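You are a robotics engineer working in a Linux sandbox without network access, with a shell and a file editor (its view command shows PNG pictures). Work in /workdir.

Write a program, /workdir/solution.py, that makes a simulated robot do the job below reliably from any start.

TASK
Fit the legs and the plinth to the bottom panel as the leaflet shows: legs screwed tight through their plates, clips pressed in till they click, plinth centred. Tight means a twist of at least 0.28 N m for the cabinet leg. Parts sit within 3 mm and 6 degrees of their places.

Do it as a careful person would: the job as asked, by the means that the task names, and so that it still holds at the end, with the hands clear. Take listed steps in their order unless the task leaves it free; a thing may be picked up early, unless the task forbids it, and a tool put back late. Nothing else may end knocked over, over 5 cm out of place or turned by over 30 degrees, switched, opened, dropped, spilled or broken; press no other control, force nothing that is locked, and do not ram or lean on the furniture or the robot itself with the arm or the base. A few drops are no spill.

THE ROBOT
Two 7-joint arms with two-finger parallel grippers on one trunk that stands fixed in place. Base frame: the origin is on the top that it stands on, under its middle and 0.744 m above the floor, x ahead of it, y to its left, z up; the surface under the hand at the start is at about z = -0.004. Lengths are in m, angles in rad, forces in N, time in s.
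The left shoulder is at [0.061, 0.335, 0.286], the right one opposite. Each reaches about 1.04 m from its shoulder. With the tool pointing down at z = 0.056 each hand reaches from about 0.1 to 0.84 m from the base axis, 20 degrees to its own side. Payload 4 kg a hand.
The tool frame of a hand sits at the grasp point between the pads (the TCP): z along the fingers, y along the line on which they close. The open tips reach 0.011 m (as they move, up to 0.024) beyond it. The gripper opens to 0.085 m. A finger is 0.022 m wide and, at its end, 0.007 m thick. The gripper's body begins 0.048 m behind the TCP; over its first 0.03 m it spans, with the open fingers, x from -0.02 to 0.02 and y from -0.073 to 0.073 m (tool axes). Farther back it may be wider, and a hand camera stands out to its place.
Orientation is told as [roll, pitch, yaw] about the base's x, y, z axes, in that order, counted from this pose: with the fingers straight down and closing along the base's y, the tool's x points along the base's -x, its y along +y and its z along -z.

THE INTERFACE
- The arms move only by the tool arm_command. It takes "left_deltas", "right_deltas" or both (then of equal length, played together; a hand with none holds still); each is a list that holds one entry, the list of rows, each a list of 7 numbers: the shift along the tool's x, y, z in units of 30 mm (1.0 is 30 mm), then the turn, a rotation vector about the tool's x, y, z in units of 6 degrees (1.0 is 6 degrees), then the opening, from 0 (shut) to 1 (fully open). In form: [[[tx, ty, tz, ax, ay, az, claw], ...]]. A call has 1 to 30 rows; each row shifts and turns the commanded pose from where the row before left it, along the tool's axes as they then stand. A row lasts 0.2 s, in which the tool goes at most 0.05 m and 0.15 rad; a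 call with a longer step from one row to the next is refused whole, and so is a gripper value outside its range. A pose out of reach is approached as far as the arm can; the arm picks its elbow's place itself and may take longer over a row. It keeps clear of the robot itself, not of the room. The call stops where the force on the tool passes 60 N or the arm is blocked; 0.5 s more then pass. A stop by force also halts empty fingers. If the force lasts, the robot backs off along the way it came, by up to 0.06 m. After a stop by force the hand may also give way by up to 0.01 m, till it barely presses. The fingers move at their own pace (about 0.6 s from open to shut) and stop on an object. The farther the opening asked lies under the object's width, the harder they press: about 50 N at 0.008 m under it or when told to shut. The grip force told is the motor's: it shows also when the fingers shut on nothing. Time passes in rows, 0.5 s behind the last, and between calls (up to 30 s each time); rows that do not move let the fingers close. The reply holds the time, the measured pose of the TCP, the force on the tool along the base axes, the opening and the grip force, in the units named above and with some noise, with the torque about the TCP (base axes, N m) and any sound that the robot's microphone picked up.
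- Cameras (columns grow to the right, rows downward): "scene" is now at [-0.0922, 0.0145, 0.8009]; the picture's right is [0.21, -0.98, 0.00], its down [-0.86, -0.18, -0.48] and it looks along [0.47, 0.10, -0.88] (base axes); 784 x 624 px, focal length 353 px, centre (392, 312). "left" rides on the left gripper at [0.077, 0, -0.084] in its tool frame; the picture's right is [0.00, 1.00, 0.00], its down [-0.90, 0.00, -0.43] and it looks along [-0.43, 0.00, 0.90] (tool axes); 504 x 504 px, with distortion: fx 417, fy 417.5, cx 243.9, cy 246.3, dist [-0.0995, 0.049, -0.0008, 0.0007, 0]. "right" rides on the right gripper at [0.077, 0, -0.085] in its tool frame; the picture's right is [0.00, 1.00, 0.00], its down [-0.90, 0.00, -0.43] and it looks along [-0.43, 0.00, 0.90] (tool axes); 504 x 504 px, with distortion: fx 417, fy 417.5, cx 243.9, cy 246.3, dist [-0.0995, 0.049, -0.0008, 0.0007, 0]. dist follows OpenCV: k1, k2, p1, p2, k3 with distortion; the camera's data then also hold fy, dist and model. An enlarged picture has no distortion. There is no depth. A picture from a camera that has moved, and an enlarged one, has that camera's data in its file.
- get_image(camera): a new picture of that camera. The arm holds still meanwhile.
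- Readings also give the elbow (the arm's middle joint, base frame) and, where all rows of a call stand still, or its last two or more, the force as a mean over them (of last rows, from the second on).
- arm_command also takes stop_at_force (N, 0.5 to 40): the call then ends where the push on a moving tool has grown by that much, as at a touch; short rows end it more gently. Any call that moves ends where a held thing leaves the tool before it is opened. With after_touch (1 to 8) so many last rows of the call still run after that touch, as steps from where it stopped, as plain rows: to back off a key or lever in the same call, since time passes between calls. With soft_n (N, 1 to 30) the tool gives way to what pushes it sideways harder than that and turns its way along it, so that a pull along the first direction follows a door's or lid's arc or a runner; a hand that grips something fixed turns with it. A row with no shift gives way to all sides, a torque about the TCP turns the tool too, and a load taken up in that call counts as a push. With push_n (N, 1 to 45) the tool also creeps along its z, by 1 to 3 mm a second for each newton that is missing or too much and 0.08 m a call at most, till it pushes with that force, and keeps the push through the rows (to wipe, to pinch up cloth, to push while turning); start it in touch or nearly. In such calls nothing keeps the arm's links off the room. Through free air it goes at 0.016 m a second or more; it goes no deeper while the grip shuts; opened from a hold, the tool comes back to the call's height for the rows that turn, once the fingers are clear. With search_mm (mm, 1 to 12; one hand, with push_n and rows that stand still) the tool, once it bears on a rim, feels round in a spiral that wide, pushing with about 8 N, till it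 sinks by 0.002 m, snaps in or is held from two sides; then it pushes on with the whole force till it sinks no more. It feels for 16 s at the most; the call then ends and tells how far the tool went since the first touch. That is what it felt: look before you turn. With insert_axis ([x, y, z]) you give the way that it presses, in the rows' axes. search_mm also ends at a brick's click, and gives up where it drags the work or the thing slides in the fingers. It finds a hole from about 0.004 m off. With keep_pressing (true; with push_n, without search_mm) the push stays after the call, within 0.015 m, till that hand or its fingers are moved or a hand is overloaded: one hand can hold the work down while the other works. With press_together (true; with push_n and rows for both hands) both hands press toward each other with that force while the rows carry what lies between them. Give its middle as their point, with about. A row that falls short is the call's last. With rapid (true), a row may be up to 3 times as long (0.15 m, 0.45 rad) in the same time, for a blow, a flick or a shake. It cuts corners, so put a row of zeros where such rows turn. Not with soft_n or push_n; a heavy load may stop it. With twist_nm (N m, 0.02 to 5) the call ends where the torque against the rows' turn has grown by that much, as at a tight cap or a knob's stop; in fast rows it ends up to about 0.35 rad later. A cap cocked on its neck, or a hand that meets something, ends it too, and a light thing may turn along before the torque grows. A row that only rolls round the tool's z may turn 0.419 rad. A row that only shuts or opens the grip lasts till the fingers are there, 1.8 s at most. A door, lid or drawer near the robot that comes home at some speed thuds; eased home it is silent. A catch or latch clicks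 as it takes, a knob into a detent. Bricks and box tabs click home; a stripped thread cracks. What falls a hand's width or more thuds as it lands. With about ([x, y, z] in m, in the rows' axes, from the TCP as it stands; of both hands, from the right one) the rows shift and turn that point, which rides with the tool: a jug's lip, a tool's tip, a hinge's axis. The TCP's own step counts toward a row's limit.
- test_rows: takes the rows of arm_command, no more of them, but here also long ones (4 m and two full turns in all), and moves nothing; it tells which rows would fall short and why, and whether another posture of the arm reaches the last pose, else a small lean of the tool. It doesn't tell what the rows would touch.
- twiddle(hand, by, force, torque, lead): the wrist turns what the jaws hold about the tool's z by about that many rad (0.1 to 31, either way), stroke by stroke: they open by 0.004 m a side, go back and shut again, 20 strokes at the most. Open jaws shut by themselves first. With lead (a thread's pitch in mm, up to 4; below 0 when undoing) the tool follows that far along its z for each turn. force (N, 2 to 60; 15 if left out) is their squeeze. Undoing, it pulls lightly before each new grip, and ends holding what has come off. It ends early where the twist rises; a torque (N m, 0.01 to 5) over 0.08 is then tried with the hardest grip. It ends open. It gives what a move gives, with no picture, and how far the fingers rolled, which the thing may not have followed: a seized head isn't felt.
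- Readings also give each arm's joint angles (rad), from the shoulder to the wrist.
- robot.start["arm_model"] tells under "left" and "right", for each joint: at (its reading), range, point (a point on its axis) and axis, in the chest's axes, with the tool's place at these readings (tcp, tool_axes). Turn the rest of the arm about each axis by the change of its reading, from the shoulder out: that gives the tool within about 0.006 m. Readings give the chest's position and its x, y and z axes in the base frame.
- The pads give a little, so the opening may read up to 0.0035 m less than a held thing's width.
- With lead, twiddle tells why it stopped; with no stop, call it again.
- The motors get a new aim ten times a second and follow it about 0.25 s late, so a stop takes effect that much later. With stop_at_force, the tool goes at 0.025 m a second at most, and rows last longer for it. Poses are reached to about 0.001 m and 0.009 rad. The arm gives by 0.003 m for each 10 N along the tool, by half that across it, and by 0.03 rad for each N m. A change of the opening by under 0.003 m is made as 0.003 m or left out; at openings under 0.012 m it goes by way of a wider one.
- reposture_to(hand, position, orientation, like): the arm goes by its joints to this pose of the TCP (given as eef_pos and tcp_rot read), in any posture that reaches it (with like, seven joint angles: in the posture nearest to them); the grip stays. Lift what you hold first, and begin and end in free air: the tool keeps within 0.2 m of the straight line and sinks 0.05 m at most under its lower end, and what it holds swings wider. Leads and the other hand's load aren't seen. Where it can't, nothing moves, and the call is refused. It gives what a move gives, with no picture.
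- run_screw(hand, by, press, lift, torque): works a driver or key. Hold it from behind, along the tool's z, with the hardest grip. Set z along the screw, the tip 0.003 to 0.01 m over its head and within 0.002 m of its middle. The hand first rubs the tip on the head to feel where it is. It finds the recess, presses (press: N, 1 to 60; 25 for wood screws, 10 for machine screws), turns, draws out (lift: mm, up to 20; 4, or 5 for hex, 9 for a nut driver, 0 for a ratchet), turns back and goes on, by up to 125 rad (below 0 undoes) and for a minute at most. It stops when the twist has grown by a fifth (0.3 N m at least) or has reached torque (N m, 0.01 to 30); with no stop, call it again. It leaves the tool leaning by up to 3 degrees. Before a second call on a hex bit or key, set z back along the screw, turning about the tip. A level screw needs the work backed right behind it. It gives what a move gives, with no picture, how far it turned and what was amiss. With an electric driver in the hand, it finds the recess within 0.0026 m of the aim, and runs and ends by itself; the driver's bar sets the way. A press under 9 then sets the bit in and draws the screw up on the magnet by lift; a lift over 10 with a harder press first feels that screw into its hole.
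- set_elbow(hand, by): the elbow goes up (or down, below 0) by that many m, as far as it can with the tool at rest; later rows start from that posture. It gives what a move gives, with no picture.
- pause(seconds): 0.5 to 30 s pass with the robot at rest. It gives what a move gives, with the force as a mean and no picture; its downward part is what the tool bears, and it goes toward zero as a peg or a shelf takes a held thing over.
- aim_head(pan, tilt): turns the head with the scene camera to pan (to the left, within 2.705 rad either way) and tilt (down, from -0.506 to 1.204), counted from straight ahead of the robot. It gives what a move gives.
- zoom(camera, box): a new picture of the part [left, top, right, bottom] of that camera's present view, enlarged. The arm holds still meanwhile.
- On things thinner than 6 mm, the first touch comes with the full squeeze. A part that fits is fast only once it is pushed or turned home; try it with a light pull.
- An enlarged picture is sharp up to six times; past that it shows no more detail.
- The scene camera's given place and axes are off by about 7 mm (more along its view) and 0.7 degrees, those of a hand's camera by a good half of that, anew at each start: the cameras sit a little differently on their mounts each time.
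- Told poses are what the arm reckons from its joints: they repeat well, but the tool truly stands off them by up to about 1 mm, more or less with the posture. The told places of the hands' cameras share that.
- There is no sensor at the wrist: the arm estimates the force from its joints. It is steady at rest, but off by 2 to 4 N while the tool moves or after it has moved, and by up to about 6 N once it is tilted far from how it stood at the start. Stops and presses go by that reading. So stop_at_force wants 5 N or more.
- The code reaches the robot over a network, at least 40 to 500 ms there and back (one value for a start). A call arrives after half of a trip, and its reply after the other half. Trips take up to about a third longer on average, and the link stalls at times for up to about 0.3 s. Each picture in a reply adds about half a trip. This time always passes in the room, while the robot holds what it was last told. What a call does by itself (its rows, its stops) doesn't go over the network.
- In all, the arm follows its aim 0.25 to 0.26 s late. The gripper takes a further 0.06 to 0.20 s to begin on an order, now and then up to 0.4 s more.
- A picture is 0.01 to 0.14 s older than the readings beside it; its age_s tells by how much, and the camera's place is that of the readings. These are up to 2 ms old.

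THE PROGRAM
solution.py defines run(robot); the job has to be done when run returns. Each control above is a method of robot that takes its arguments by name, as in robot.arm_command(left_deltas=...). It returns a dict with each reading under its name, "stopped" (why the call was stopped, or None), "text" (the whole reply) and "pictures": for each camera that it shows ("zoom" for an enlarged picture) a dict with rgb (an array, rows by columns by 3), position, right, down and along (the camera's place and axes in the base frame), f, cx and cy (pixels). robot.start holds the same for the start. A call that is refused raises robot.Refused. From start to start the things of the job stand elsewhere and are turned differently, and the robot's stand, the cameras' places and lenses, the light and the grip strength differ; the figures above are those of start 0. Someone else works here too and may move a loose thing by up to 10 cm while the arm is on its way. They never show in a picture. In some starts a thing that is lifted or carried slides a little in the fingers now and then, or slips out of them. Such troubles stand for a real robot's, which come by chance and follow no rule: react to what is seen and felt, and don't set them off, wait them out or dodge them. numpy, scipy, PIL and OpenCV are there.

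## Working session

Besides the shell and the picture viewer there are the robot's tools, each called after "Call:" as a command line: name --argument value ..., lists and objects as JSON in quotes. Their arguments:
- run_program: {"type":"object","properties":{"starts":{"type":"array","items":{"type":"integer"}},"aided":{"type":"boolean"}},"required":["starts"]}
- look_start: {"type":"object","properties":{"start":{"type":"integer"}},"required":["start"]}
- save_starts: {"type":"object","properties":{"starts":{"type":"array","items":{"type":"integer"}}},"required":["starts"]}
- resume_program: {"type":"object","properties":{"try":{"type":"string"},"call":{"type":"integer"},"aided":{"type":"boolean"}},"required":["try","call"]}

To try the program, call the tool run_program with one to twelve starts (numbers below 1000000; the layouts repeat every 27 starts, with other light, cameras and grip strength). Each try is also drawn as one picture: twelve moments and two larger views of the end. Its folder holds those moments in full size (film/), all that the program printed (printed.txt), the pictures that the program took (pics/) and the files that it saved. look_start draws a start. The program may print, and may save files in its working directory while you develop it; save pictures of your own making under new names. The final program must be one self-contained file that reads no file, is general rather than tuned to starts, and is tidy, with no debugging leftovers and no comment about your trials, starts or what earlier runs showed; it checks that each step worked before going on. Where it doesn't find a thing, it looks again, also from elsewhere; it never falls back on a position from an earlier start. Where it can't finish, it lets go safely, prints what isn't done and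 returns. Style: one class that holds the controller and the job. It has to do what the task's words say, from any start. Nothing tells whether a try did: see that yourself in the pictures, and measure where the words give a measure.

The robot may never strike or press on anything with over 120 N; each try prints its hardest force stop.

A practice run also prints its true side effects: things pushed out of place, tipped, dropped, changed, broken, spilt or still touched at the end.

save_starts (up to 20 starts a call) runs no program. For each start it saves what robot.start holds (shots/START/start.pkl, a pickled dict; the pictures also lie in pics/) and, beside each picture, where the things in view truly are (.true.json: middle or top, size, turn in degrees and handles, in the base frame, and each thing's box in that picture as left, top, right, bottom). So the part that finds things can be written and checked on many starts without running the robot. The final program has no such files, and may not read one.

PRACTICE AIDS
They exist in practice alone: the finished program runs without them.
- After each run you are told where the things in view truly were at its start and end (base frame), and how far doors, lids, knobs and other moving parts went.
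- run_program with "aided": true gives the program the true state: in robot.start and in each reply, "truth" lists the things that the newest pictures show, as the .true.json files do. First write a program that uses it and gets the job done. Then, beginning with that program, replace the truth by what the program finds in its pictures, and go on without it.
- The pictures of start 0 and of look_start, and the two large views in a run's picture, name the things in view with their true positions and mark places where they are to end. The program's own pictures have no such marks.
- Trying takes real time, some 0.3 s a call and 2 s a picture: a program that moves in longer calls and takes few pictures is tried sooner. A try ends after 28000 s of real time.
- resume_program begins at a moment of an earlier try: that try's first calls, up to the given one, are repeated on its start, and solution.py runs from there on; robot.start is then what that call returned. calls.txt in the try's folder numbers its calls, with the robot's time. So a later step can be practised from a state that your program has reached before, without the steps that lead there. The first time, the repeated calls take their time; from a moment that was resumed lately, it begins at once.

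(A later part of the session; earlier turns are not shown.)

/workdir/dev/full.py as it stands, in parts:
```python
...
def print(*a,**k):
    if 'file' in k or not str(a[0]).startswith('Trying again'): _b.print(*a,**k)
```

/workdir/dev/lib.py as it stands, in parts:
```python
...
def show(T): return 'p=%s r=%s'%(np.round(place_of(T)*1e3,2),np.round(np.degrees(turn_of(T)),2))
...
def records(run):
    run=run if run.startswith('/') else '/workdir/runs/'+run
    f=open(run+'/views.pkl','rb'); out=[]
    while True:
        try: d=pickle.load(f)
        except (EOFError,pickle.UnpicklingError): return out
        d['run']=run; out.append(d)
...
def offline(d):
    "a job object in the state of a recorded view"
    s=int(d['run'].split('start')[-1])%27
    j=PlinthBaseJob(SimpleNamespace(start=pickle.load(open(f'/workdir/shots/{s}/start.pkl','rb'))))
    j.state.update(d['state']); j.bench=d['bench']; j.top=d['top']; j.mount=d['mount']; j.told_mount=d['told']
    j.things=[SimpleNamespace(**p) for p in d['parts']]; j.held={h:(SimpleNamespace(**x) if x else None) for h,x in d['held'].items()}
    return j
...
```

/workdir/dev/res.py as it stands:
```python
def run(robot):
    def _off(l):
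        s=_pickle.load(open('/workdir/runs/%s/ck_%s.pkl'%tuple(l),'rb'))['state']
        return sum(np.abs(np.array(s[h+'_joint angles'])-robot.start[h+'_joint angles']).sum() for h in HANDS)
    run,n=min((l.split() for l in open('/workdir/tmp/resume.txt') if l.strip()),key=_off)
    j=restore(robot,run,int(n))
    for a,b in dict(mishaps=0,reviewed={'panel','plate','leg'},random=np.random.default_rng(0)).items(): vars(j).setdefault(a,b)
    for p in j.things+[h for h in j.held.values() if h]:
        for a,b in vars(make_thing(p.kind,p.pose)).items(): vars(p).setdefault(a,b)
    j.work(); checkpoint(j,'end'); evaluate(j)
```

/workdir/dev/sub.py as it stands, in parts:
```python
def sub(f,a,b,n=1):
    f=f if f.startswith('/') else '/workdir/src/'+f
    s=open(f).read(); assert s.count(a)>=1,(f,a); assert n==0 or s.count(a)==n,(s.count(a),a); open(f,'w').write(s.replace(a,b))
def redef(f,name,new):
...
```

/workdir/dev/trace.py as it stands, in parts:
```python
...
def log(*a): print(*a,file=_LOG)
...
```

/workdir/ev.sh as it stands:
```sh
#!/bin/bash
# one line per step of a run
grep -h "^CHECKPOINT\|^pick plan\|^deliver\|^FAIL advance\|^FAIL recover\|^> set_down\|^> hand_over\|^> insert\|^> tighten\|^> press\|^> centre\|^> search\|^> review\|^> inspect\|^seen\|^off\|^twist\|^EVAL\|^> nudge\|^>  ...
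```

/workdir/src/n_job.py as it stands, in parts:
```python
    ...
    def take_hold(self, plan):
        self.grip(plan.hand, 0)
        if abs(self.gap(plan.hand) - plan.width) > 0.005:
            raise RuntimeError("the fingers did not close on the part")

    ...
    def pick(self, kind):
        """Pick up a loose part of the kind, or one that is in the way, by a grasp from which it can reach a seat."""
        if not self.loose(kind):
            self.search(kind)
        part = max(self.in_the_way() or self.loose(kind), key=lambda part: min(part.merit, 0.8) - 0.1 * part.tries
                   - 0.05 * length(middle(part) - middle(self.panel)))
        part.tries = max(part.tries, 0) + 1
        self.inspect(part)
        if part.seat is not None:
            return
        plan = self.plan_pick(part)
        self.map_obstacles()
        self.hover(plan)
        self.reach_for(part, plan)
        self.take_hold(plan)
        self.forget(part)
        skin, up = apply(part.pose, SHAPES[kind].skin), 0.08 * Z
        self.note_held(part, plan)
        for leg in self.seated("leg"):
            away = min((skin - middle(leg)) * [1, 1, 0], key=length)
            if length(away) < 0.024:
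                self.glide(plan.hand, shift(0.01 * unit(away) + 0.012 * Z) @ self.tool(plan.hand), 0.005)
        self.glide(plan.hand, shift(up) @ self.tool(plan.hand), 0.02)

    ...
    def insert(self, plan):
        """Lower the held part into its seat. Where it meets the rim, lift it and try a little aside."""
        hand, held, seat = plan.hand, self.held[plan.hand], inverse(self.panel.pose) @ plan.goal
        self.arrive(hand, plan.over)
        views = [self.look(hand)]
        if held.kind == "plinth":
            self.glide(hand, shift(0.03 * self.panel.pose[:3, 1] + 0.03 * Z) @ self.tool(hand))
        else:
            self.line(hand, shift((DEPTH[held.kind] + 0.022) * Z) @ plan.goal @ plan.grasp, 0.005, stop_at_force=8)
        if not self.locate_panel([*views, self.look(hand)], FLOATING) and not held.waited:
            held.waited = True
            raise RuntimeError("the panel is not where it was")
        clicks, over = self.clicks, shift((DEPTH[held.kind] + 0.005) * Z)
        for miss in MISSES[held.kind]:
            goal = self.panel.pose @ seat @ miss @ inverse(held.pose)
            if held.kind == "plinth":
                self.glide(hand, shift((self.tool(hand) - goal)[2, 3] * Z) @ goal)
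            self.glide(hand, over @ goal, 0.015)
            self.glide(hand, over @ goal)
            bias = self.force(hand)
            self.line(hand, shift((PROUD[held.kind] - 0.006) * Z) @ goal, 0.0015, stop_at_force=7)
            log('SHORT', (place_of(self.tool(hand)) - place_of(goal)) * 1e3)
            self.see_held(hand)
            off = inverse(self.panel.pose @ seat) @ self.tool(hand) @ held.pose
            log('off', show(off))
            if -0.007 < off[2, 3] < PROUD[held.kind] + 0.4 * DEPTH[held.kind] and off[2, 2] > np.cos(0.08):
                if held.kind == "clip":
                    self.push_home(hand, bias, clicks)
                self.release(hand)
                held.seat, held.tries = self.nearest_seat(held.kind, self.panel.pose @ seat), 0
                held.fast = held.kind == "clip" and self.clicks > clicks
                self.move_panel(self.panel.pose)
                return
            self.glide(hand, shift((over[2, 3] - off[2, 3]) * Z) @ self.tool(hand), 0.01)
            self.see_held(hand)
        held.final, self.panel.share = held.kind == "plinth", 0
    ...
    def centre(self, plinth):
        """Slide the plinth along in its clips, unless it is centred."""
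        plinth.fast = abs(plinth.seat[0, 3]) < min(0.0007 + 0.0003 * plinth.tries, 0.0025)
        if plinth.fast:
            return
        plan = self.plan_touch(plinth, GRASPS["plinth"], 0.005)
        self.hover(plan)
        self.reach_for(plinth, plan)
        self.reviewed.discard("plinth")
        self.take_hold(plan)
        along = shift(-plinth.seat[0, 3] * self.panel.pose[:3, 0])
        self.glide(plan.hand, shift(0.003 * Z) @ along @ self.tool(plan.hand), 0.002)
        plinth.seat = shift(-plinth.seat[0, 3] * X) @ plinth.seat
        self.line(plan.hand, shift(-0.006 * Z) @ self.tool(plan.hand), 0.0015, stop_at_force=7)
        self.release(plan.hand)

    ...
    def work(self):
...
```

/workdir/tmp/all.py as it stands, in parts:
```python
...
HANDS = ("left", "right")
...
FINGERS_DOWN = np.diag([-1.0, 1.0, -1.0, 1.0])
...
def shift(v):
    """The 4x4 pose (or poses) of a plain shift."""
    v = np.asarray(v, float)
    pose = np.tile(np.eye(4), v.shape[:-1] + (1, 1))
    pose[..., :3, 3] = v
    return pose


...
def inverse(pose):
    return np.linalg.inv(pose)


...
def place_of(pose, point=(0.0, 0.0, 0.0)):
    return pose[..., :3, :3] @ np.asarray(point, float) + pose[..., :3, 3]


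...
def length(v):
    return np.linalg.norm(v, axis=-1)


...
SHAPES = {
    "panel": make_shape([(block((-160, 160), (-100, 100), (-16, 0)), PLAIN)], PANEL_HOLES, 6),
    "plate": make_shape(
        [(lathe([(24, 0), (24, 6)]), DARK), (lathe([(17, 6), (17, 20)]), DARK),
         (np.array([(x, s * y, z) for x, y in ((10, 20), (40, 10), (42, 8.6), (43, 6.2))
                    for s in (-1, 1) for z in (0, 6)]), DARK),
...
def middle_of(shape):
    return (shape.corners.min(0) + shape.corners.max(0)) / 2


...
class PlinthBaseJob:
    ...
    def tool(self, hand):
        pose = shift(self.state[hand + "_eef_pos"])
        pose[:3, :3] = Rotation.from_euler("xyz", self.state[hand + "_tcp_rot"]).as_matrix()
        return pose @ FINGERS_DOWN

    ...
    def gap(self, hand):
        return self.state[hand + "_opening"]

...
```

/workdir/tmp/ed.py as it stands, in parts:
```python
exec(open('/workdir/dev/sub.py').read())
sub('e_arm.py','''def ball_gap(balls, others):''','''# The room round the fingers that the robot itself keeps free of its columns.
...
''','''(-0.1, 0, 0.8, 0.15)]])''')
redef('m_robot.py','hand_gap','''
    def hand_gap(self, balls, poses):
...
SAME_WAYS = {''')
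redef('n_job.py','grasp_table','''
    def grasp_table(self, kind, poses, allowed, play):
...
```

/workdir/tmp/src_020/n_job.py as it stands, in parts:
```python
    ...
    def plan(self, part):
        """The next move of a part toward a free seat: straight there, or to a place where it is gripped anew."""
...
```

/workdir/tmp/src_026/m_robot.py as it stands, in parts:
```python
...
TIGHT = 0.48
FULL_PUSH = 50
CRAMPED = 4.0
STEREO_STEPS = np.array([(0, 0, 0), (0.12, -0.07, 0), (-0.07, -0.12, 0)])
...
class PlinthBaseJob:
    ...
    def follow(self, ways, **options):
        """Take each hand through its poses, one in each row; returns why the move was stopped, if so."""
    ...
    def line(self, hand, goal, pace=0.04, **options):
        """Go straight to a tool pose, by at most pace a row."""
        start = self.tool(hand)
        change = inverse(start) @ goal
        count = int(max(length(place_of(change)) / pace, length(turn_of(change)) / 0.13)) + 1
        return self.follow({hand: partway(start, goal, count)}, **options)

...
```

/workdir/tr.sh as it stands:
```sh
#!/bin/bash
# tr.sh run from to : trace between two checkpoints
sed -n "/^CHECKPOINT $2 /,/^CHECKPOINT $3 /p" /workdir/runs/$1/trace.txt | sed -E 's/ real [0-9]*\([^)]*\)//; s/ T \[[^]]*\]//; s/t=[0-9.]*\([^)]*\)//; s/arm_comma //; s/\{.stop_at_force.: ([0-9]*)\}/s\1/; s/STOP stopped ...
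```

View /workdir/tmp/a.png

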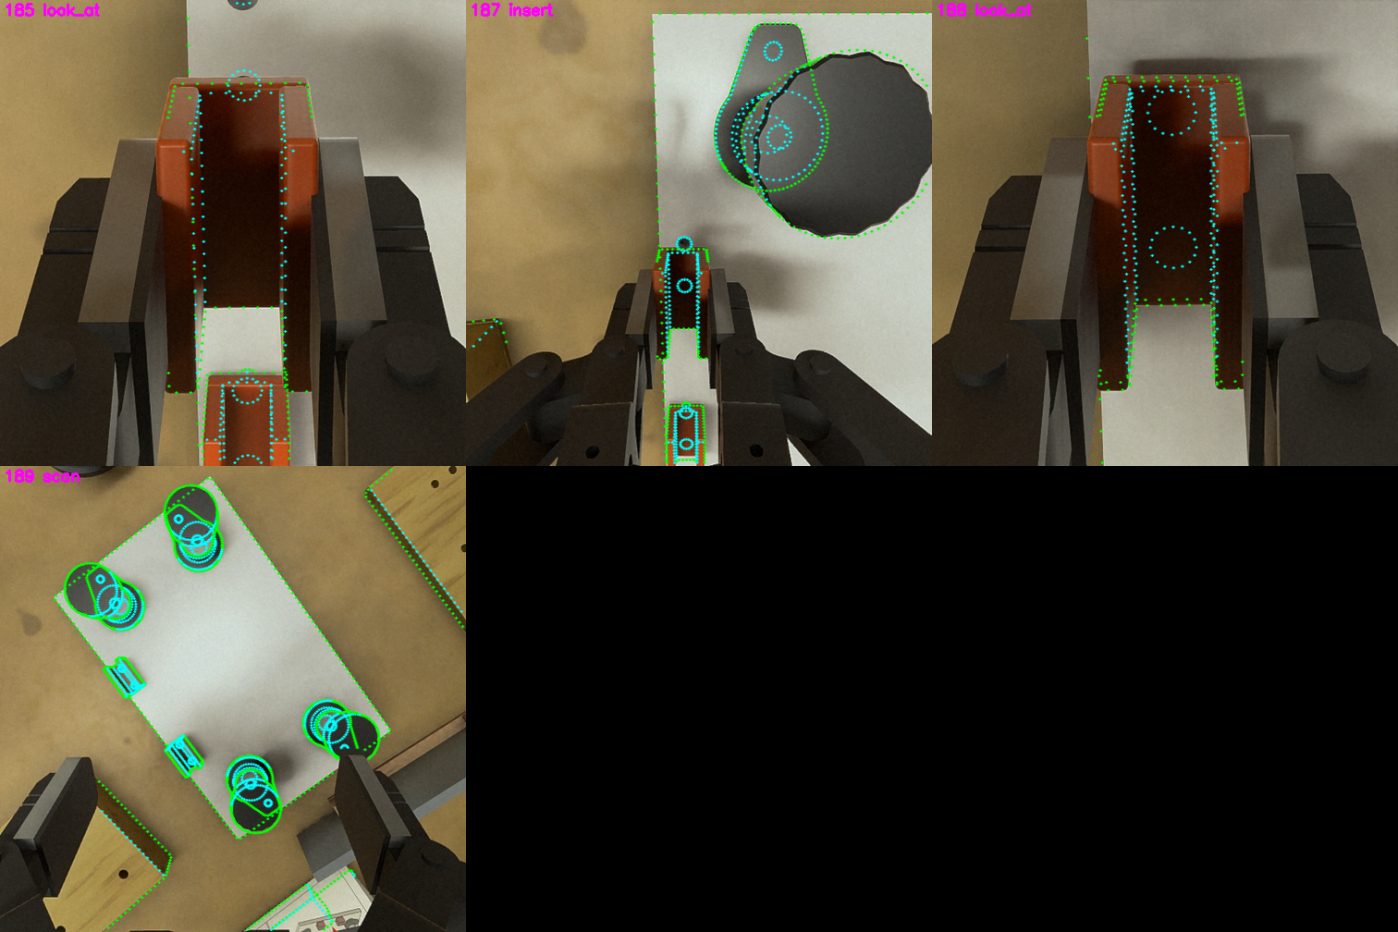

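```bash
cd /workdir && export OMP_NUM_THREADS=1 && cat dev/lib.py | head -60 && cat > dev/t48.py <<'EOF'
exec(open('dev/lib.py').read()); log=lambda *a:None
import re
for run in sorted(os.path.basename(r) for r in glob.glob('runs/02[56]_start*')):
    T=open('runs/%s/trace.txt'%run).read(); R=None
    for m in re.finditer(r'SHORT.*\n +view (\d+).*\n.*\noff (.*)',T):
        R=R or records(run); d=R[int(m.group(1))]
        h=[h for h in HANDS if d['held'][h]][0]; H=d['held'][h]
        if H['kind']!='clip': continue
        j=offline(d); P=j.tool(h)@H['pose']
        tr=min((t for t in d['truth'] if t['name']=='plinth clip'),key=lambda t:length(np.array(t['centre'])-place_of(P)))
        g=inverse(H['pose'])
        print(run[4:],m.group(1),'grasp',show(g@FINGERS_DOWN),'w%.0f'%(j.gap(h)*1e3),'off',m.group(2),{k:v for k,v in tr.items() if k not in('name','box','centre','yaw')},'dz %.1f'%((tr['centre'][2]-place_of(P,middle_of(SHAPES['clip']))[2])*1e3))
EOF
python3 dev/t48.py | cut -c1-230
```

```text
import glob,json,pickle,sys,time,os
_S=''.join(open(_f).read() for _f in sorted(glob.glob('/workdir/src/*.py'))); open('/workdir/tmp/all.py','w').write(_S)
exec(compile(_S,'/workdir/tmp/all.py','exec'))
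np.set_printoptions(precision=4,suppress=True,linewidth=170)
def load(path,corr=np.eye(4)):
    d=json.load(open(path.replace('.png','.json'))); d['rgb']=cv2.imread(path)[...,::-1].copy()
    if 'dist' in d:
        K=np.array([[d['f'],0,d['cx']-.5],[0,d['fy'],d['cy']-.5],[0,0,1]]); K2=K.copy(); K2[1,1]=d['f']
        d['rgb']=cv2.undistort(d['rgb'],K,np.array(d['dist']),None,K2)
    return make_view(d,corr)
def draw(view,items,k=1):
    im=cv2.resize(np.ascontiguousarray(view.rgb[...,::-1]),None,fx=k,fy=k,interpolation=cv2.INTER_CUBIC)
    for shape,pose in items:
        idx,px,n,o=drawn_edges(shape,pose,view)
        for p,oo in zip(px,o): cv2.circle(im,tuple(int(v) for v in np.round(((p+.5)*k-.5)*16)),14,(0,255,0) if oo else (255,255,0),-1,cv2.LINE_AA,4)
    return im
def sheet(ims,cols,out='/workdir/tmp/a.png',size=None):
    if size: ims=[cv2.resize(i,None,fx=size/max(i.shape[:2]),fy=size/max(i.shape[:2]),interpolation=cv2.INTER_AREA) for i in ims]
    H=max(i.shape[0] for i in ims); W=max(i.shape[1] for i in ims)
    ims=[cv2.copyMakeBorder(i,0,H-i.shape[0],0,W-i.shape[1],0) for i in ims]
    while len(ims)%cols: ims.append(np.zeros_like(ims[0]))
    cv2.imwrite(out,np.vstack([np.hstack(ims[k:k+cols]) for k in range(0,len(ims),cols)]))
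def show(T): return 'p=%s r=%s'%(np.round(place_of(T)*1e3,2),np.round(np.degrees(turn_of(T)),2))
M0=shift([0.0767,-0.0005,-0.0833]); M0[:3,:3]=np.c_[[0,1,0],unit(np.array([-0.9025,0,-0.4307])),unit(np.array([-0.4307,0,0.9025]))]
def records(run):
    run=run if run.startswith('/') else '/workdir/runs/'+run
    f=open(run+'/views.pkl','rb'); out=[]
    while True:
        try: d=pickle.load(f)
        except (EOFError,pickle.UnpicklingError): return out
        d['run']=run; out.append(d)
def unpack(d):
    v=load(d['run']+'/'+d['file'])
    for a,b in d.items(): setattr(v,a,b)
    v.blind=cv2.imdecode(d['blind'],0); return v
def offline(d):
    "a job object in the state of a recorded view"
    s=int(d['run'].split('start')[-1])%27
    j=PlinthBaseJob(SimpleNamespace(start=pickle.load(open(f'/workdir/shots/{s}/start.pkl','rb'))))
    j.state.update(d['state']); j.bench=d['bench']; j.top=d['top']; j.mount=d['mount']; j.told_mount=d['told']
    j.things=[SimpleNamespace(**p) for p in d['parts']]; j.held={h:(SimpleNamespace(**x) if x else None) for h,x in d['held'].items()}
    return j
KIND={'bottom panel':'panel','leg plate':'plate','cabinet leg':'leg','plinth clip':'clip','plinth board':'plinth'}
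def centre_of(kind): c=SHAPES[kind].corners; return (c.min(0)+c.max(0))/2
def upright_truth(t): k=KIND[t['name']]; return shift(t['centre'])@turn(Z,np.radians(t['yaw']))@shift(-centre_of(k))
DATA=sorted([os.path.basename(r) for r in glob.glob('/workdir/runs/01[012]_start*') if not r.endswith(('010_start0','011_start23'))],key=lambda r:int(r.split('start')[1]))
def scans_of(run):
    R=records(run)[9:]; S=[[unpack(d) for d in R[i:i+3]] for i in range(0,len(R)-2,3)]
    return [s for s in S if s[0].pose[2,3]>0.36],[s for s in S if s[0].pose[2,3]<=0.36],R[0]['bench'],all_truth(run)
def map_image(H,bench,u,truth=(),k=330):
    g=np.moveaxis(np.mgrid[0:int(0.8*k),0:int(1.5*k)],0,-1)/k
    P=(bench.back-g[...,:1])*bench.way+(u+0.75-g[...,1:])*bench.along
    im=cv2.applyColorMap((np.sqrt(H[cell_of(P)].clip(0)/0.28)*255).astype(np.uint8),cv2.COLORMAP_TURBO)
    for t in truth:
        c=np.array(t['centre'])
        if KIND.get(t['name']) in('plate','leg','clip'): cv2.circle(im,(int((u+0.75-c@bench.along)*k),int((bench.back-c@bench.way)*k)),3,(255,255,255),1)
    return im
def all_truth(run):
    tr=pickle.load(open('/workdir/runs/'+run+'/truth.pkl','rb')) if os.path.exists('/workdir/runs/'+run+'/truth.pkl') else []
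    for f in glob.glob('/workdir/shots/%d/pics/*.true.json'%(int(run.split('start')[1])%27)): tr+=json.load(open(f))['things']
start31 206 grasp p=[-2.31  0.1  32.2 ] r=[ 0.38 -0.96 -0.23] w19 off p=(-0.4 0.1 -0.1) r=(0.5 0.0 -0.0) {'size': [0.034, 0.019, 0.031], 'tilt': 1, 'foot_top_z': [0.01, 0.041]} dz 1.1
start31 221 grasp p=[-5.85 -0.41 33.47] r=[  31.29    2.81 -177.23] w19 off p=(-0.3 0.4 -0.8) r=(0.2 -0.3 0.3) {'size': [0.034, 0.019, 0.031], 'tilt': 1, 'foot_top_z': [0.01, 0.041]} dz 0.7
start32 187 grasp p=[ 4.06  0.76 33.18] r=[-0.25 19.6  -0.1 ] w19 off p=(-0.6 -0.2 -2.5) r=(0.4 0.1 -0.1) {'size': [0.034, 0.019, 0.031], 'tilt': 3, 'foot_top_z': [0.001, 0.033]} dz 3.8
start37 162 grasp p=[ -0.2  -18.35  29.49] r=[ 34.78 -35.22  84.58] w34 off p=(-0.1 -0.7 1.4) r=(0.3 -0.1 0.1) {'size': [0.034, 0.019, 0.031], 'tilt': 4, 'foot_top_z': [0.001, 0.033]} dz -0.0
start37 237 grasp p=[-1.19 -4.52 35.61] r=[ 20.82  13.03 -89.9 ] w36 off p=(-0.1 0.1 2.5) r=(-0.0 1.6 -0.5) {'size': [0.034, 0.019, 0.031], 'tilt': 5, 'foot_top_z': [0.001, 0.035]} dz 0.4
start38 172 grasp p=[ 0.11 19.76 24.56] r=[-47.83  47.6   80.79] w34 off p=(1.2 0.3 -0.8) r=(-0.0 -0.2 -0.3) {'size': [0.034, 0.019, 0.031], 'tilt': 1, 'foot_top_z': [0.007, 0.039]} dz 1.7
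start38 185 grasp p=[ 1.83 -0.44 31.53] r=[  1.31  -0.76 179.61] w19 off p=(-0.2 -0.5 0.8) r=(-0.0 0.0 -0.1) {'size': [0.034, 0.019, 0.031], 'tilt': 1, 'foot_top_z': [0.007, 0.039]} dz 1.0
start40 179 grasp p=[-0.86  0.43 30.71] r=[ 0.04 -0.71 -0.63] w19 off p=(0.1 0.3 -0.0) r=(0.1 -0.4 -0.0) {'size': [0.034, 0.019, 0.031], 'tilt': 1, 'foot_top_z': [0.006, 0.037]} dz 0.3
start40 192 grasp p=[ 1.86 -0.38 30.61] r=[  1.56  -1.94 179.19] w19 off p=(0.4 -0.0 4.8) r=(0.2 0.0 -0.2) {'size': [0.034, 0.019, 0.031], 'tilt': 1, 'foot_top_z': [0.01, 0.042]} dz 1.4
start40 194 grasp p=[ 1.57 -0.08 30.66] r=[  1.48  -1.35 179.72] w19 off p=(0.1 -0.1 0.7) r=(-0.1 0.2 0.3) {'size': [0.034, 0.019, 0.031], 'tilt': 1, 'foot_top_z': [0.006, 0.037]} dz 0.6
start41 169 grasp p=[-0.23  2.34 28.48] r=[-8.36  8.51 89.73] w34 off p=(-0.1 0.6 -0.8) r=(-1.4 0.1 0.1) {'size': [0.034, 0.019, 0.031], 'tilt': 1, 'foot_top_z': [0.003, 0.034]} dz -0.5
start41 191 grasp p=[ 0.51 -0.17 30.66] r=[  2.52  -1.28 179.77] w19 off p=(-0.2 -0.6 0.5) r=(-0.4 -0.4 0.1) {'size': [0.034, 0.019, 0.031], 'tilt': 1, 'foot_top_z': [0.003, 0.034]} dz 1.3
start42 175 grasp p=[ 1.18  0.06 31.02] r=[  2.11  -0.57 179.96] w19 off p=(-0.0 0.0 1.2) r=(0.3 0.2 0.1) {'size': [0.034, 0.019, 0.031], 'tilt': 1, 'foot_top_z': [0.004, 0.036]} dz 1.2
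start42 188 grasp p=[-1.77  0.49 32.08] r=[-1.02 -1.84 -0.48] w19 off p=(-0.6 0.2 1.1) r=(-0.1 -0.5 -0.1) {'size': [0.034, 0.019, 0.031], 'tilt': 2, 'foot_top_z': [0.004, 0.036]} dz 1.1
start43 189 grasp p=[  0.11 -13.04  35.62] r=[ 24.34 -22.95  87.86] w34 off p=(-0.3 0.9 0.7) r=(-0.0 0.1 0.1) {'size': [0.034, 0.019, 0.031], 'tilt': 1, 'foot_top_z': [0.009, 0.04]} dz 0.1
start43 199 grasp p=[ -0.18 -16.22  34.75] r=[ 24.62 -24.27  88.53] w34 off p=(-0.0 0.6 0.9) r=(0.2 0.0 -0.4) {'size': [0.034, 0.019, 0.031], 'tilt': 1, 'foot_top_z': [0.009, 0.04]} dz 0.7
start44 173 grasp p=[ 2.34 -0.33 31.66] r=[  -1.24    2.01 -179.96] w19 off p=(0.4 -0.2 -0.8) r=(-0.2 -0.3 -0.3) {'size': [0.034, 0.019, 0.031], 'tilt': 1, 'foot_top_z': [0.001, 0.033]} dz 1.0
start44 188 grasp p=[ 0.97  0.17 34.26] r=[  14.1    -0.3  -179.41] w19 off p=(0.1 -0.2 2.7) r=(-0.1 -0.3 0.1) {'size': [0.034, 0.019, 0.031], 'tilt': 1, 'foot_top_z': [0.008, 0.04]} dz 3.9
start45 209 grasp p=[ 4.5   0.29 29.63] r=[  -0.33   -0.41 -179.69] w19 off p=(-0.7 0.1 -1.5) r=(-0.0 -0.7 0.3) {'size': [0.034, 0.019, 0.031], 'tilt': 0, 'foot_top_z': [0.002, 0.033]} dz 1.4
start45 222 grasp p=[ 1.57 -0.45 36.26] r=[-0.34 -0.86 -0.24] w19 off p=(0.5 -0.3 -0.7) r=(0.7 0.7 0.1) {'size': [0.034, 0.019, 0.031], 'tilt': 0, 'foot_top_z': [0.002, 0.033]} dz 0.3
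start46 171 grasp p=[ 0.83 21.86 24.14] r=[-48.38  49.75  79.47] w34 off p=(0.5 0.2 -0.3) r=(0.5 -0.7 0.5) {'size': [0.034, 0.019, 0.031], 'tilt': 1, 'foot_top_z': [0.006, 0.037]} dz 1.4
start46 184 grasp p=[ 0.19  5.88 27.98] r=[-16.31  16.01  88.92] w34 off p=(0.5 -0.4 1.6) r=(0.3 0.1 -0.1) {'size': [0.034, 0.019, 0.031], 'tilt': 0, 'foot_top_z': [0.006, 0.037]} dz 0.8
start47 164 grasp p=[-0.26 16.8  23.44] r=[-50.58  50.02  80.39] w34 off p=(-0.4 -0.4 -0.2) r=(-0.1 0.1 0.2) {'size': [0.034, 0.019, 0.031], 'tilt': 1, 'foot_top_z': [0.0, 0.032]} dz 0.7
start47 181 grasp p=[-0.39 18.91 29.18] r=[-39.88  37.88  84.41] w34 off p=(-0.2 0.3 1.3) r=(-0.5 0.1 0.1) {'size': [0.034, 0.019, 0.031], 'tilt': 1, 'foot_top_z': [0.001, 0.032]} dz 0.4
start48 189 grasp p=[  0.54 -20.91  27.99] r=[ 38.98 -36.82  83.63] w34 off p=(0.9 -0.8 5.7) r=(-0.8 0.0 -0.0) {'size': [0.034, 0.019, 0.031], 'tilt': 3, 'foot_top_z': [0.011, 0.043]} dz 0.6
start48 191 grasp p=[  0.21 -21.93  26.62] r=[ 41.23 -39.28  82.84] w34 off p=(-0.0 -0.9 6.2) r=(0.2 -0.2 -0.0) {'size': [0.034, 0.019, 0.031], 'tilt': 6, 'foot_top_z': [0.011, 0.044]} dz 0.1
start48 193 grasp p=[  0.48 -21.87  26.15] r=[ 41.15 -39.33  82.89] w34 off p=(0.8 0.3 1.3) r=(-0.1 0.1 0.0) {'size': [0.034, 0.019, 0.031], 'tilt': 5, 'foot_top_z': [0.006, 0.039]} dz -0.4
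start48 213 grasp p=[-1.92 -0.   30.89] r=[  14.71    0.41 -179.15] w19 off p=(-0.1 -0.0 -1.9) r=(0.2 -0.1 -0.0) {'size': [0.034, 0.019, 0.031], 'tilt': 0, 'foot_top_z': [0.006, 0.037]} dz 0.8
start58 189 grasp p=[-0.63 -0.02 30.79] r=[-1.76 -1.02 -0.47] w19 off p=(-0.3 -0.4 0.5) r=(-0.4 -0.3 -0.2) {'size': [0.034, 0.019, 0.031], 'tilt': 1, 'foot_top_z': [0.01, 0.042]} dz 1.5
start58 202 grasp p=[-2.14  0.66 31.57] r=[  15.39   -1.15 -178.92] w19 off p=(0.5 0.3 -0.5) r=(0.0 -0.8 0.2) {'size': [0.034, 0.019, 0.031], 'tilt': 1, 'foot_top_z': [0.01, 0.041]} dz 2.2
start59 250 grasp p=[-2.62 -0.31 28.68] r=[ 1.05 -2.11  0.31] w19 off p=(0.5 0.3 0.7) r=(0.1 -0.0 0.1) {'size': [0.034, 0.019, 0.031], 'tilt': 1, 'foot_top_z': [0.001, 0.032]} dz 2.4
```

```bash
cd /workdir && python3 - <<'EOF'
exec(open('dev/sub.py').read())
redef('n_job.py','push_home','''
    def push_home(self, hand, bias, clicks, full=FULL_PUSH):
        """Press straight down, harder and harder, till there is a further click or the full force is reached."""
        for _ in range(14):
            force = self.force(hand) - bias
            if self.clicks > clicks or force[2] > full:
                return
            step = 0.0003 * force * [1, 1, 0] - min(0.0035, 0.0004 * (full + 3 - force[2])) * Z
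            if self.follow({hand: shift([step / 2, step]) @ self.tool(hand)}):
                return
''')
sub('n_job.py','''            log('SHORT',''','''            if held.kind == "plinth":
                self.push_home(hand, bias, self.clicks, FIRM_PUSH)
            log('SHORT',''')
sub('n_job.py','''        self.take_hold(plan)
        along = shift(''','''        bias = self.force(plan.hand)
        self.take_hold(plan)
        along = shift(''')
sub('n_job.py','''        self.line(plan.hand, shift(-0.006 * Z) @ self.tool(plan.hand), 0.0015, stop_at_force=7)
''','''        self.push_home(plan.hand, bias, self.clicks, FIRM_PUSH)
''')
sub('m_robot.py','FULL_PUSH = 50\n','FIRM_PUSH = 30\nFULL_PUSH = 50\n')
sub('/workdir/dev/res.py',"    j.work();","""    _ck=checkpoint; _c=[0]; lim=int(open('/workdir/tmp/limit.txt').read())
    def ck2(j,tag=''):
        _ck(j,tag); _c[0]+=1
        if _c[0]>lim and tag!='end': raise KeyboardInterrupt
    globals()['checkpoint']=ck2
    try: j.work()
    except KeyboardInterrupt: print('limit')
    pass;""")
EOF
printf "027_start44 804\n026_start48 870\n026_start59 642\n" > tmp/resume.txt; echo 5 > tmp/limit.txt; ./build.sh dev/trace.py dev/res.py
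```

```text
(no output)
```

Call:
resume_program --try "027_start44" --call 804 --aided true

```text
start 44: the program ran to its end; ended at 1756 s after 55 calls; force stops 0; side effects: none; picture: runs/028_start44/film.png
truly, at the start (base frame, m): bottom panel middle [0.292, 0.0, 0.0], turned 9.0 degrees; leg plate middle [0.271, 0.503, 0.006], turned -176.0 degrees; leg plate middle [0.38, 0.311, 0.012], turned -81.0 degrees; leg plate middle [0.138, 0.213, 0.006], turned 97.0 degrees; leg plate middle [0.306, 0.299, 0.012], turned -81.0 degrees; plinth board middle [0.488, 0.127, 0.036], turned -87.0 degrees; cabinet leg middle [0.513, -0.251, 0.009], turned 76.0 degrees; cabinet leg middle [0.485, -0.163, 0.009], turned 26.0 degrees; cabinet leg middle [0.214, -0.26, 0.009], turned 175.0 degrees; cabinet leg middle [0.288, -0.438, 0.009], turned -180.0 degrees; plinth clip middle [0.53, 0.318, 0.002], turned 45.0 degrees; plinth rest middle [0.488, 0.127, 0.005], turned -87.0 degrees; leg holder middle [0.388, -0.248, 0.012], turned -77.0 degrees; leaflet middle [0.668, -0.187, 0.125], turned -81.0 degrees; bush plate middle [0.427, -0.583, -0.002], turned -81.0 degrees; plate holder middle [0.301, 0.333, -0.001], turned -81.0 degrees
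truly, at the end (base frame, m): bottom panel middle [0.289, 0.003, 0.0], turned 6.0 degrees; leg plate middle [0.174, -0.061, 0.014], turned -174.0 degrees; leg plate middle [0.404, 0.066, 0.014], turned 7.0 degrees; leg plate middle [0.162, 0.039, 0.014], turned -174.0 degrees; leg plate middle [0.416, -0.034, 0.014], turned 6.0 degrees; plinth board middle [0.3, -0.085, 0.05], turned 6.0 degrees; cabinet leg middle [0.184, -0.06, 0.044], turned 32.0 degrees; cabinet leg middle [0.395, 0.065, 0.044], turned 123.0 degrees; cabinet leg middle [0.406, -0.035, 0.044], turned -138.0 degrees; cabinet leg middle [0.173, 0.04, 0.044], turned -36.0 degrees; plinth clip middle [0.25, -0.09, 0.017], turned -174.0 degrees; plinth clip middle [0.349, -0.08, 0.017], turned 6.0 degrees; plinth rest middle [0.488, 0.127, 0.005], turned -86.0 degrees; leg holder middle [0.388, -0.248, 0.012], turned -78.0 degrees; plate holder middle [0.301, 0.332, -0.001], turned -82.0 degrees
All parts are fitted.
EVAL  plate xy1.7 z0 leg xy1.9 z0 clip xy1.5 z1 plinth xy1.9 z0
```

```bash
cd /workdir; ./tr.sh 028_start44 804 9999 | head -70
```

```text
CHECKPOINT 804 plinth
view 0 left look_at
in hand p=(-0.0 -0.2 -2.4) r=(0.3 0.3 0.0) 0.86
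view 1 left look_at
in hand p=(0.0 -0.1 0.7) r=(0.1 0.1 0.1) 0.88
view 2 left insert
#811  l p [0.2941 -0.0556 0.1962] F [-1.4 -0.4 -2.4] w 0.0099 75.9   
view 3 left insert
panel p=(0.7 -0.5 0.6) r=(0.0 0.0 -0.1) 0.92
#813  l p [0.2992 -0.0854 0.1958] F [-2.6 2.1 -1.5] w 0.0099 76.3   
#814  l p [0.299 -0.085 0.1159] F [-0.5 0.5 -0.1] w 0.0099 75.4   
#815  l p [0.2993 -0.0851 0.1164] F [-0.7 0.7 0.1] w 0.0099 76.4   
#816  l p [0.3002 -0.0856 0.1063] F [-1.5 1.5 1.9] w 0.0099 76.0 s7 STOP 
#817  l p [0.3 -0.0854 0.1063] F [-0.8 1.2 6.4] w 0.0099 75.9   
#818  l p [0.3005 -0.0858 0.1059] F [0.3 3.7 13.2] w 0.0099 75.9   
#819  l p [0.3011 -0.0852 0.1046] F [0.7 2.5 15.5] w 0.0099 76.5   
#820  l p [0.3016 -0.0853 0.1041] F [-1.1 2.9 20.4] w 0.0099 76.3   
#821  l p [0.302 -0.0852 0.1037] F [-0.8 3.5 25.3] w 0.0099 75.9   
#822  l p [0.3035 -0.085 0.1016] F [1.6 2.5 25.9] w 0.0099 75.9   
#823  l p [0.3021 -0.085 0.0932] F [-1.2 -3.8 14.7] w 0.0099 75.6   {'heard': 'pop'}
#824  l p [0.3021 -0.0853 0.0929] F [-2.5 0.9 23.4] w 0.0099 76.4   
#825  l p [0.3018 -0.0852 0.0926] F [-2.0 1.7 28.6] w 0.0099 75.8   
#826  l p [0.3016 -0.0853 0.0922] F [-2.7 2.6 30.5] w 0.0099 75.7   
SHORT [ 2.227  -0.3172  1.2682]
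view 4 left look_at
in hand p=(0.0 -0.1 -0.4) r=(0.1 -1.9 -0.1) 0.75
off p=(-3.8 1.2 0.9) r=(0.5 -0.8 -0.5)
#828  l p [0.3018 -0.0852 0.0911] F [-2.0 -0.2 -1.4] w 0.0167 0.0   {'heard': 'snap'}
#829  l p [0.3012 -0.0816 0.1485] F [-2.2 -1.5 -1.7] w 0.0167 0.0   
CHECKPOINT 829 plinth
#831  l p [0.2458 0.0047 0.2858] F [-1.6 -0.5 -1.7] w 0.0851 0.1   
view 5 left scan
#833  l p [0.2717 -0.0387 0.2837] F [-2.6 0.9 1.7] w 0.0851 0.0   
view 6 left scan
#835  l p [0.2885 0.0303 0.2829] F [-1.2 0.0 -0.6] w 0.0851 0.0   
view 7 left scan
panel p=(0.1 0.3 -0.2) r=(0.0 0.0 0.1) 0.94
review plinth p=(0.0 0.3 -0.0) r=(0.0 -0.0 -0.5) 0.66
ends p=(-2.0 0.4 -0.0) r=(0.0 -0.0 -0.5) 0.75
CHECKPOINT 836 plinth
#837  l p [0.2885 0.0298 0.2826] F [-1.1 -0.2 -0.2] w 0.0198 0.0   
view 8 left look_at
before grasp p=(0.0 0.2 -0.0) r=(-0.0 0.0 -0.0) 0.82
#840  l p [0.3012 -0.0845 0.125] F [-1.6 -1.4 0.1] w 0.0198 0.0   
view 9 left look_at
before grasp p=(0.0 0.3 -0.0) r=(-0.0 0.0 -0.0) 0.78
#842  l p [0.3004 -0.0847 0.0885] F [-2.3 1.0 -0.5] w 0.0198 0.1 s9  
#843  l p [0.3004 -0.0846 0.0889] F [-2.2 1.3 -0.3] w 0.0099 76.1   
#844  l p [0.2982 -0.0848 0.0912] F [-1.2 1.1 -1.1] w 0.0099 75.5   
#845  l p [0.2986 -0.085 0.0886] F [-2.8 0.1 0.9] w 0.0099 76.0   
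#846  l p [0.2987 -0.0852 0.0886] F [-3.5 1.4 7.8] w 0.0099 75.7   
#847  l p [0.2987 -0.0854 0.0885] F [-4.6 3.3 15.7] w 0.0099 75.6   
#848  l p [0.2988 -0.0854 0.0885] F [-4.3 4.0 21.0] w 0.0099 75.5   
#849  l p [0.2988 -0.0852 0.0885] F [-4.9 3.9 25.8] w 0.0099 75.3   
#850  l p [0.2988 -0.085 0.0884] F [-4.6 4.2 30.9] w 0.0099 75.5   
#851  l p [0.2987 -0.0849 0.0883] F [-2.2 0.0 0.5] w 0.0167 0.0   
#852  l p [0.2965 -0.0824 0.1465] F [-1.0 -0.3 -0.3] w 0.0167 0.0   
CHECKPOINT 852 plinth
#854  l p [0.2458 0.0051 0.2863] F [-0.7 2.1 -0.5] w 0.0851 0.1   
view 10 left scan
#856  l p [0.2715 -0.0384 0.284] F [-2.4 1.7 -0.3] w 0.0851 0.0   
view 11 left scan
#858  l p [0.2884 0.0305 0.2825] F [-3.2 -0.8 -0.8] w 0.0851 0.2   
view 12 left scan
panel p=(-0.1 0.3 0.1) r=(0.0 0.0 -0.0) 0.97
review plinth p=(0.0 -0.1 -0.0) r=(0.0 -0.0 0.1) 0.68
ends p=(-0.0 -0.1 -0.0) r=(0.0 -0.0 0.1) 0.77
CHECKPOINT 859 plinth
CHECKPOINT 859 end
EVAL  plate xy1.7 z0 leg xy1.9 z0 clip xy1.5 z1 plinth xy1.9 z0
```

```bash
cd /workdir && for r in runs/02[1-6]_start*; do ./ev.sh ${r:5} | grep "plinth.*insert" | sed "s/^/${r:5} /" | cut -c1-150; done; grep -ho "'heard': '[^']*'" runs/02*/trace.txt | sort | uniq -c
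```

```text
022_start9 1076 plinth insert (5.6 -0.4 -2.7)
023_start0 896 plinth insert !! the plinth has slid in the fingers
023_start0 901 plinth insert !! the plinth has slid in the fingers
023_start0 905 plinth insert (-1.2 -0.1 -2.5)
023_start1 766 plinth insert !! the plinth has slid in the fingers
023_start1 771 plinth insert (-2.8 -0.1 -1.1)
023_start25 779 plinth insert !! the plinth has slid in the fingers
023_start25 785 plinth insert (-0.2 0.2 -3.0)
025_start31 874 plinth insert (0.5 0.0 0.2) (-3.9 0.3 4.5)
025_start37 945 plinth insert (-0.2 -0.5 16.1) (0.4 -0.3 -0.6)
025_start38 763 plinth insert (0.2 -0.2 -2.0)
025_start40 778 plinth insert (-0.8 -0.4 -1.0)
025_start41 782 plinth insert (0.5 0.3 -5.0)
025_start42 756 plinth insert (0.4 0.3 -2.6)
026_start43 772 plinth insert (0.9 -0.3 -0.6)
026_start46 729 plinth insert (-0.0 -0.1 -2.2)
026_start47 799 plinth insert (-0.6 0.2 -1.9)
026_start58 817 plinth insert (0.4 0.1 -3.0)
      2 'heard': 'pop'
     35 'heard': 'snap'
      4 'heard': 'thud'
```

```bash
cd /workdir && grep -H -B3 -A8 "'heard': 'pop'" runs/02[0-7]*/trace.txt | sed -E 's/ real [0-9]*\([^)]*\)//; s/ T \[[^]]*\]//; s/runs.//; s/.trace.txt//' | cut -c1-170; ./tr.sh 025_start31 874 9999 | sed -n 8,32p
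```

```text
027_start44-   view 395 left look_at pics/2070_zoom.png
027_start44-in hand p=(-3.8 0.6 -12.4) r=(-0.9 17.1 0.5) 0.32
027_start44-off p=(1.1 1.1 15.3) r=(0.7 -0.3 0.2)
027_start44:   #1998 t=3294.8(+1.7) arm_comma l p [0.2998, -0.0806, 0.1157] F [-3.4, 0.4, -2.0] w 0.0099 75.6   {'heard': 'pop'}
027_start44-   view 396 left look_at pics/2072_zoom.png
027_start44-in hand p=(-0.0 1.1 7.3) r=(-1.4 -0.0 0.2) 0.23
027_start44-   #2000 t=3296.9(+2.1) arm_comma l p [0.3016, -0.0853, 0.1153] F [-3.5, 1.3, -0.9] w 0.0099 75.7   
027_start44-   #2001 t=3297.9(+1.0) arm_comma l p [0.3016, -0.084, 0.1168] F [-2.7, -1.2, -1.6] w 0.0099 75.5   
027_start44-   #2002 t=3298.9(+1.0) arm_comma l p [0.3007, -0.0854, 0.1152] F [-3.3, -1.0, -0.7] w 0.0099 75.2   
027_start44-   #2003 t=3301.8(+2.9) arm_comma l p [0.3009, -0.0833, 0.1061] F [-2.9, -0.3, 1.1] w 0.0099 76.2 {'stop_at_force': 7} STOP stopped in row 10 (left hand): the
027_start44-SHORT [-0.2858  1.1529 15.0132]
027_start44-   view 397 left look_at pics/2077_zoom.png
view 230 right insert
panel p=(0.2 0.3 -0.1) r=(-0.0 -0.0 -0.0) 0.67
#883  r p [0.2255 0.2701 0.2011] F [0.8 0.2 -1.6] w 0.0099 42.2   
#884  r p [0.2234 0.2715 0.119] F [0.7 -2.6 -1.6] w 0.0099 41.4   
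#885  r p [0.2244 0.2708 0.121] F [1.1 -1.6 -1.2] w 0.0099 41.9   
#886  r p [0.2242 0.2702 0.0918] F [0.7 -0.2 4.0] w 0.0099 42.1 s7  
SHORT [-0.3957 -0.4176 -3.4789]
view 231 right look_at
in hand p=(0.4 -0.1 3.6) r=(0.2 6.4 -0.1) 0.60
off p=(0.5 0.0 0.2) r=(0.2 6.7 -0.1)
#888  r p [0.2241 0.2695 0.1138] F [0.5 0.3 -1.5] w 0.0099 42.0   
view 232 right look_at
in hand p=(0.1 -0.0 -3.4) r=(-0.0 -1.3 -0.3) 0.64
#890  r p [0.2256 0.2781 0.1133] F [-1.5 0.1 -0.2] w 0.0099 42.0   
#891  r p [0.2254 0.2769 0.123] F [1.0 -0.6 -2.1] w 0.0099 42.3   
#892  r p [0.2252 0.278 0.123] F [1.0 -0.6 -2.5] w 0.0099 42.1   
#893  r p [0.225 0.279 0.0981] F [1.2 1.0 -1.3] w 0.0099 42.4 s7 STOP 
SHORT [-0.2252  1.4742  0.2805]
view 233 right look_at
in hand p=(-0.0 -0.1 3.3) r=(0.1 -0.5 0.3) 0.64
off p=(-3.9 0.3 4.5) r=(0.0 1.4 0.3)
#895  r p [0.2251 0.2788 0.0983] F [1.1 0.3 -0.3] w 0.0172 0.0   
#896  r p [0.2254 0.2786 0.173] F [1.1 -1.6 0.0] w 0.0172 0.0   
CHECKPOINT 896 plinth
view 234 left scan
```

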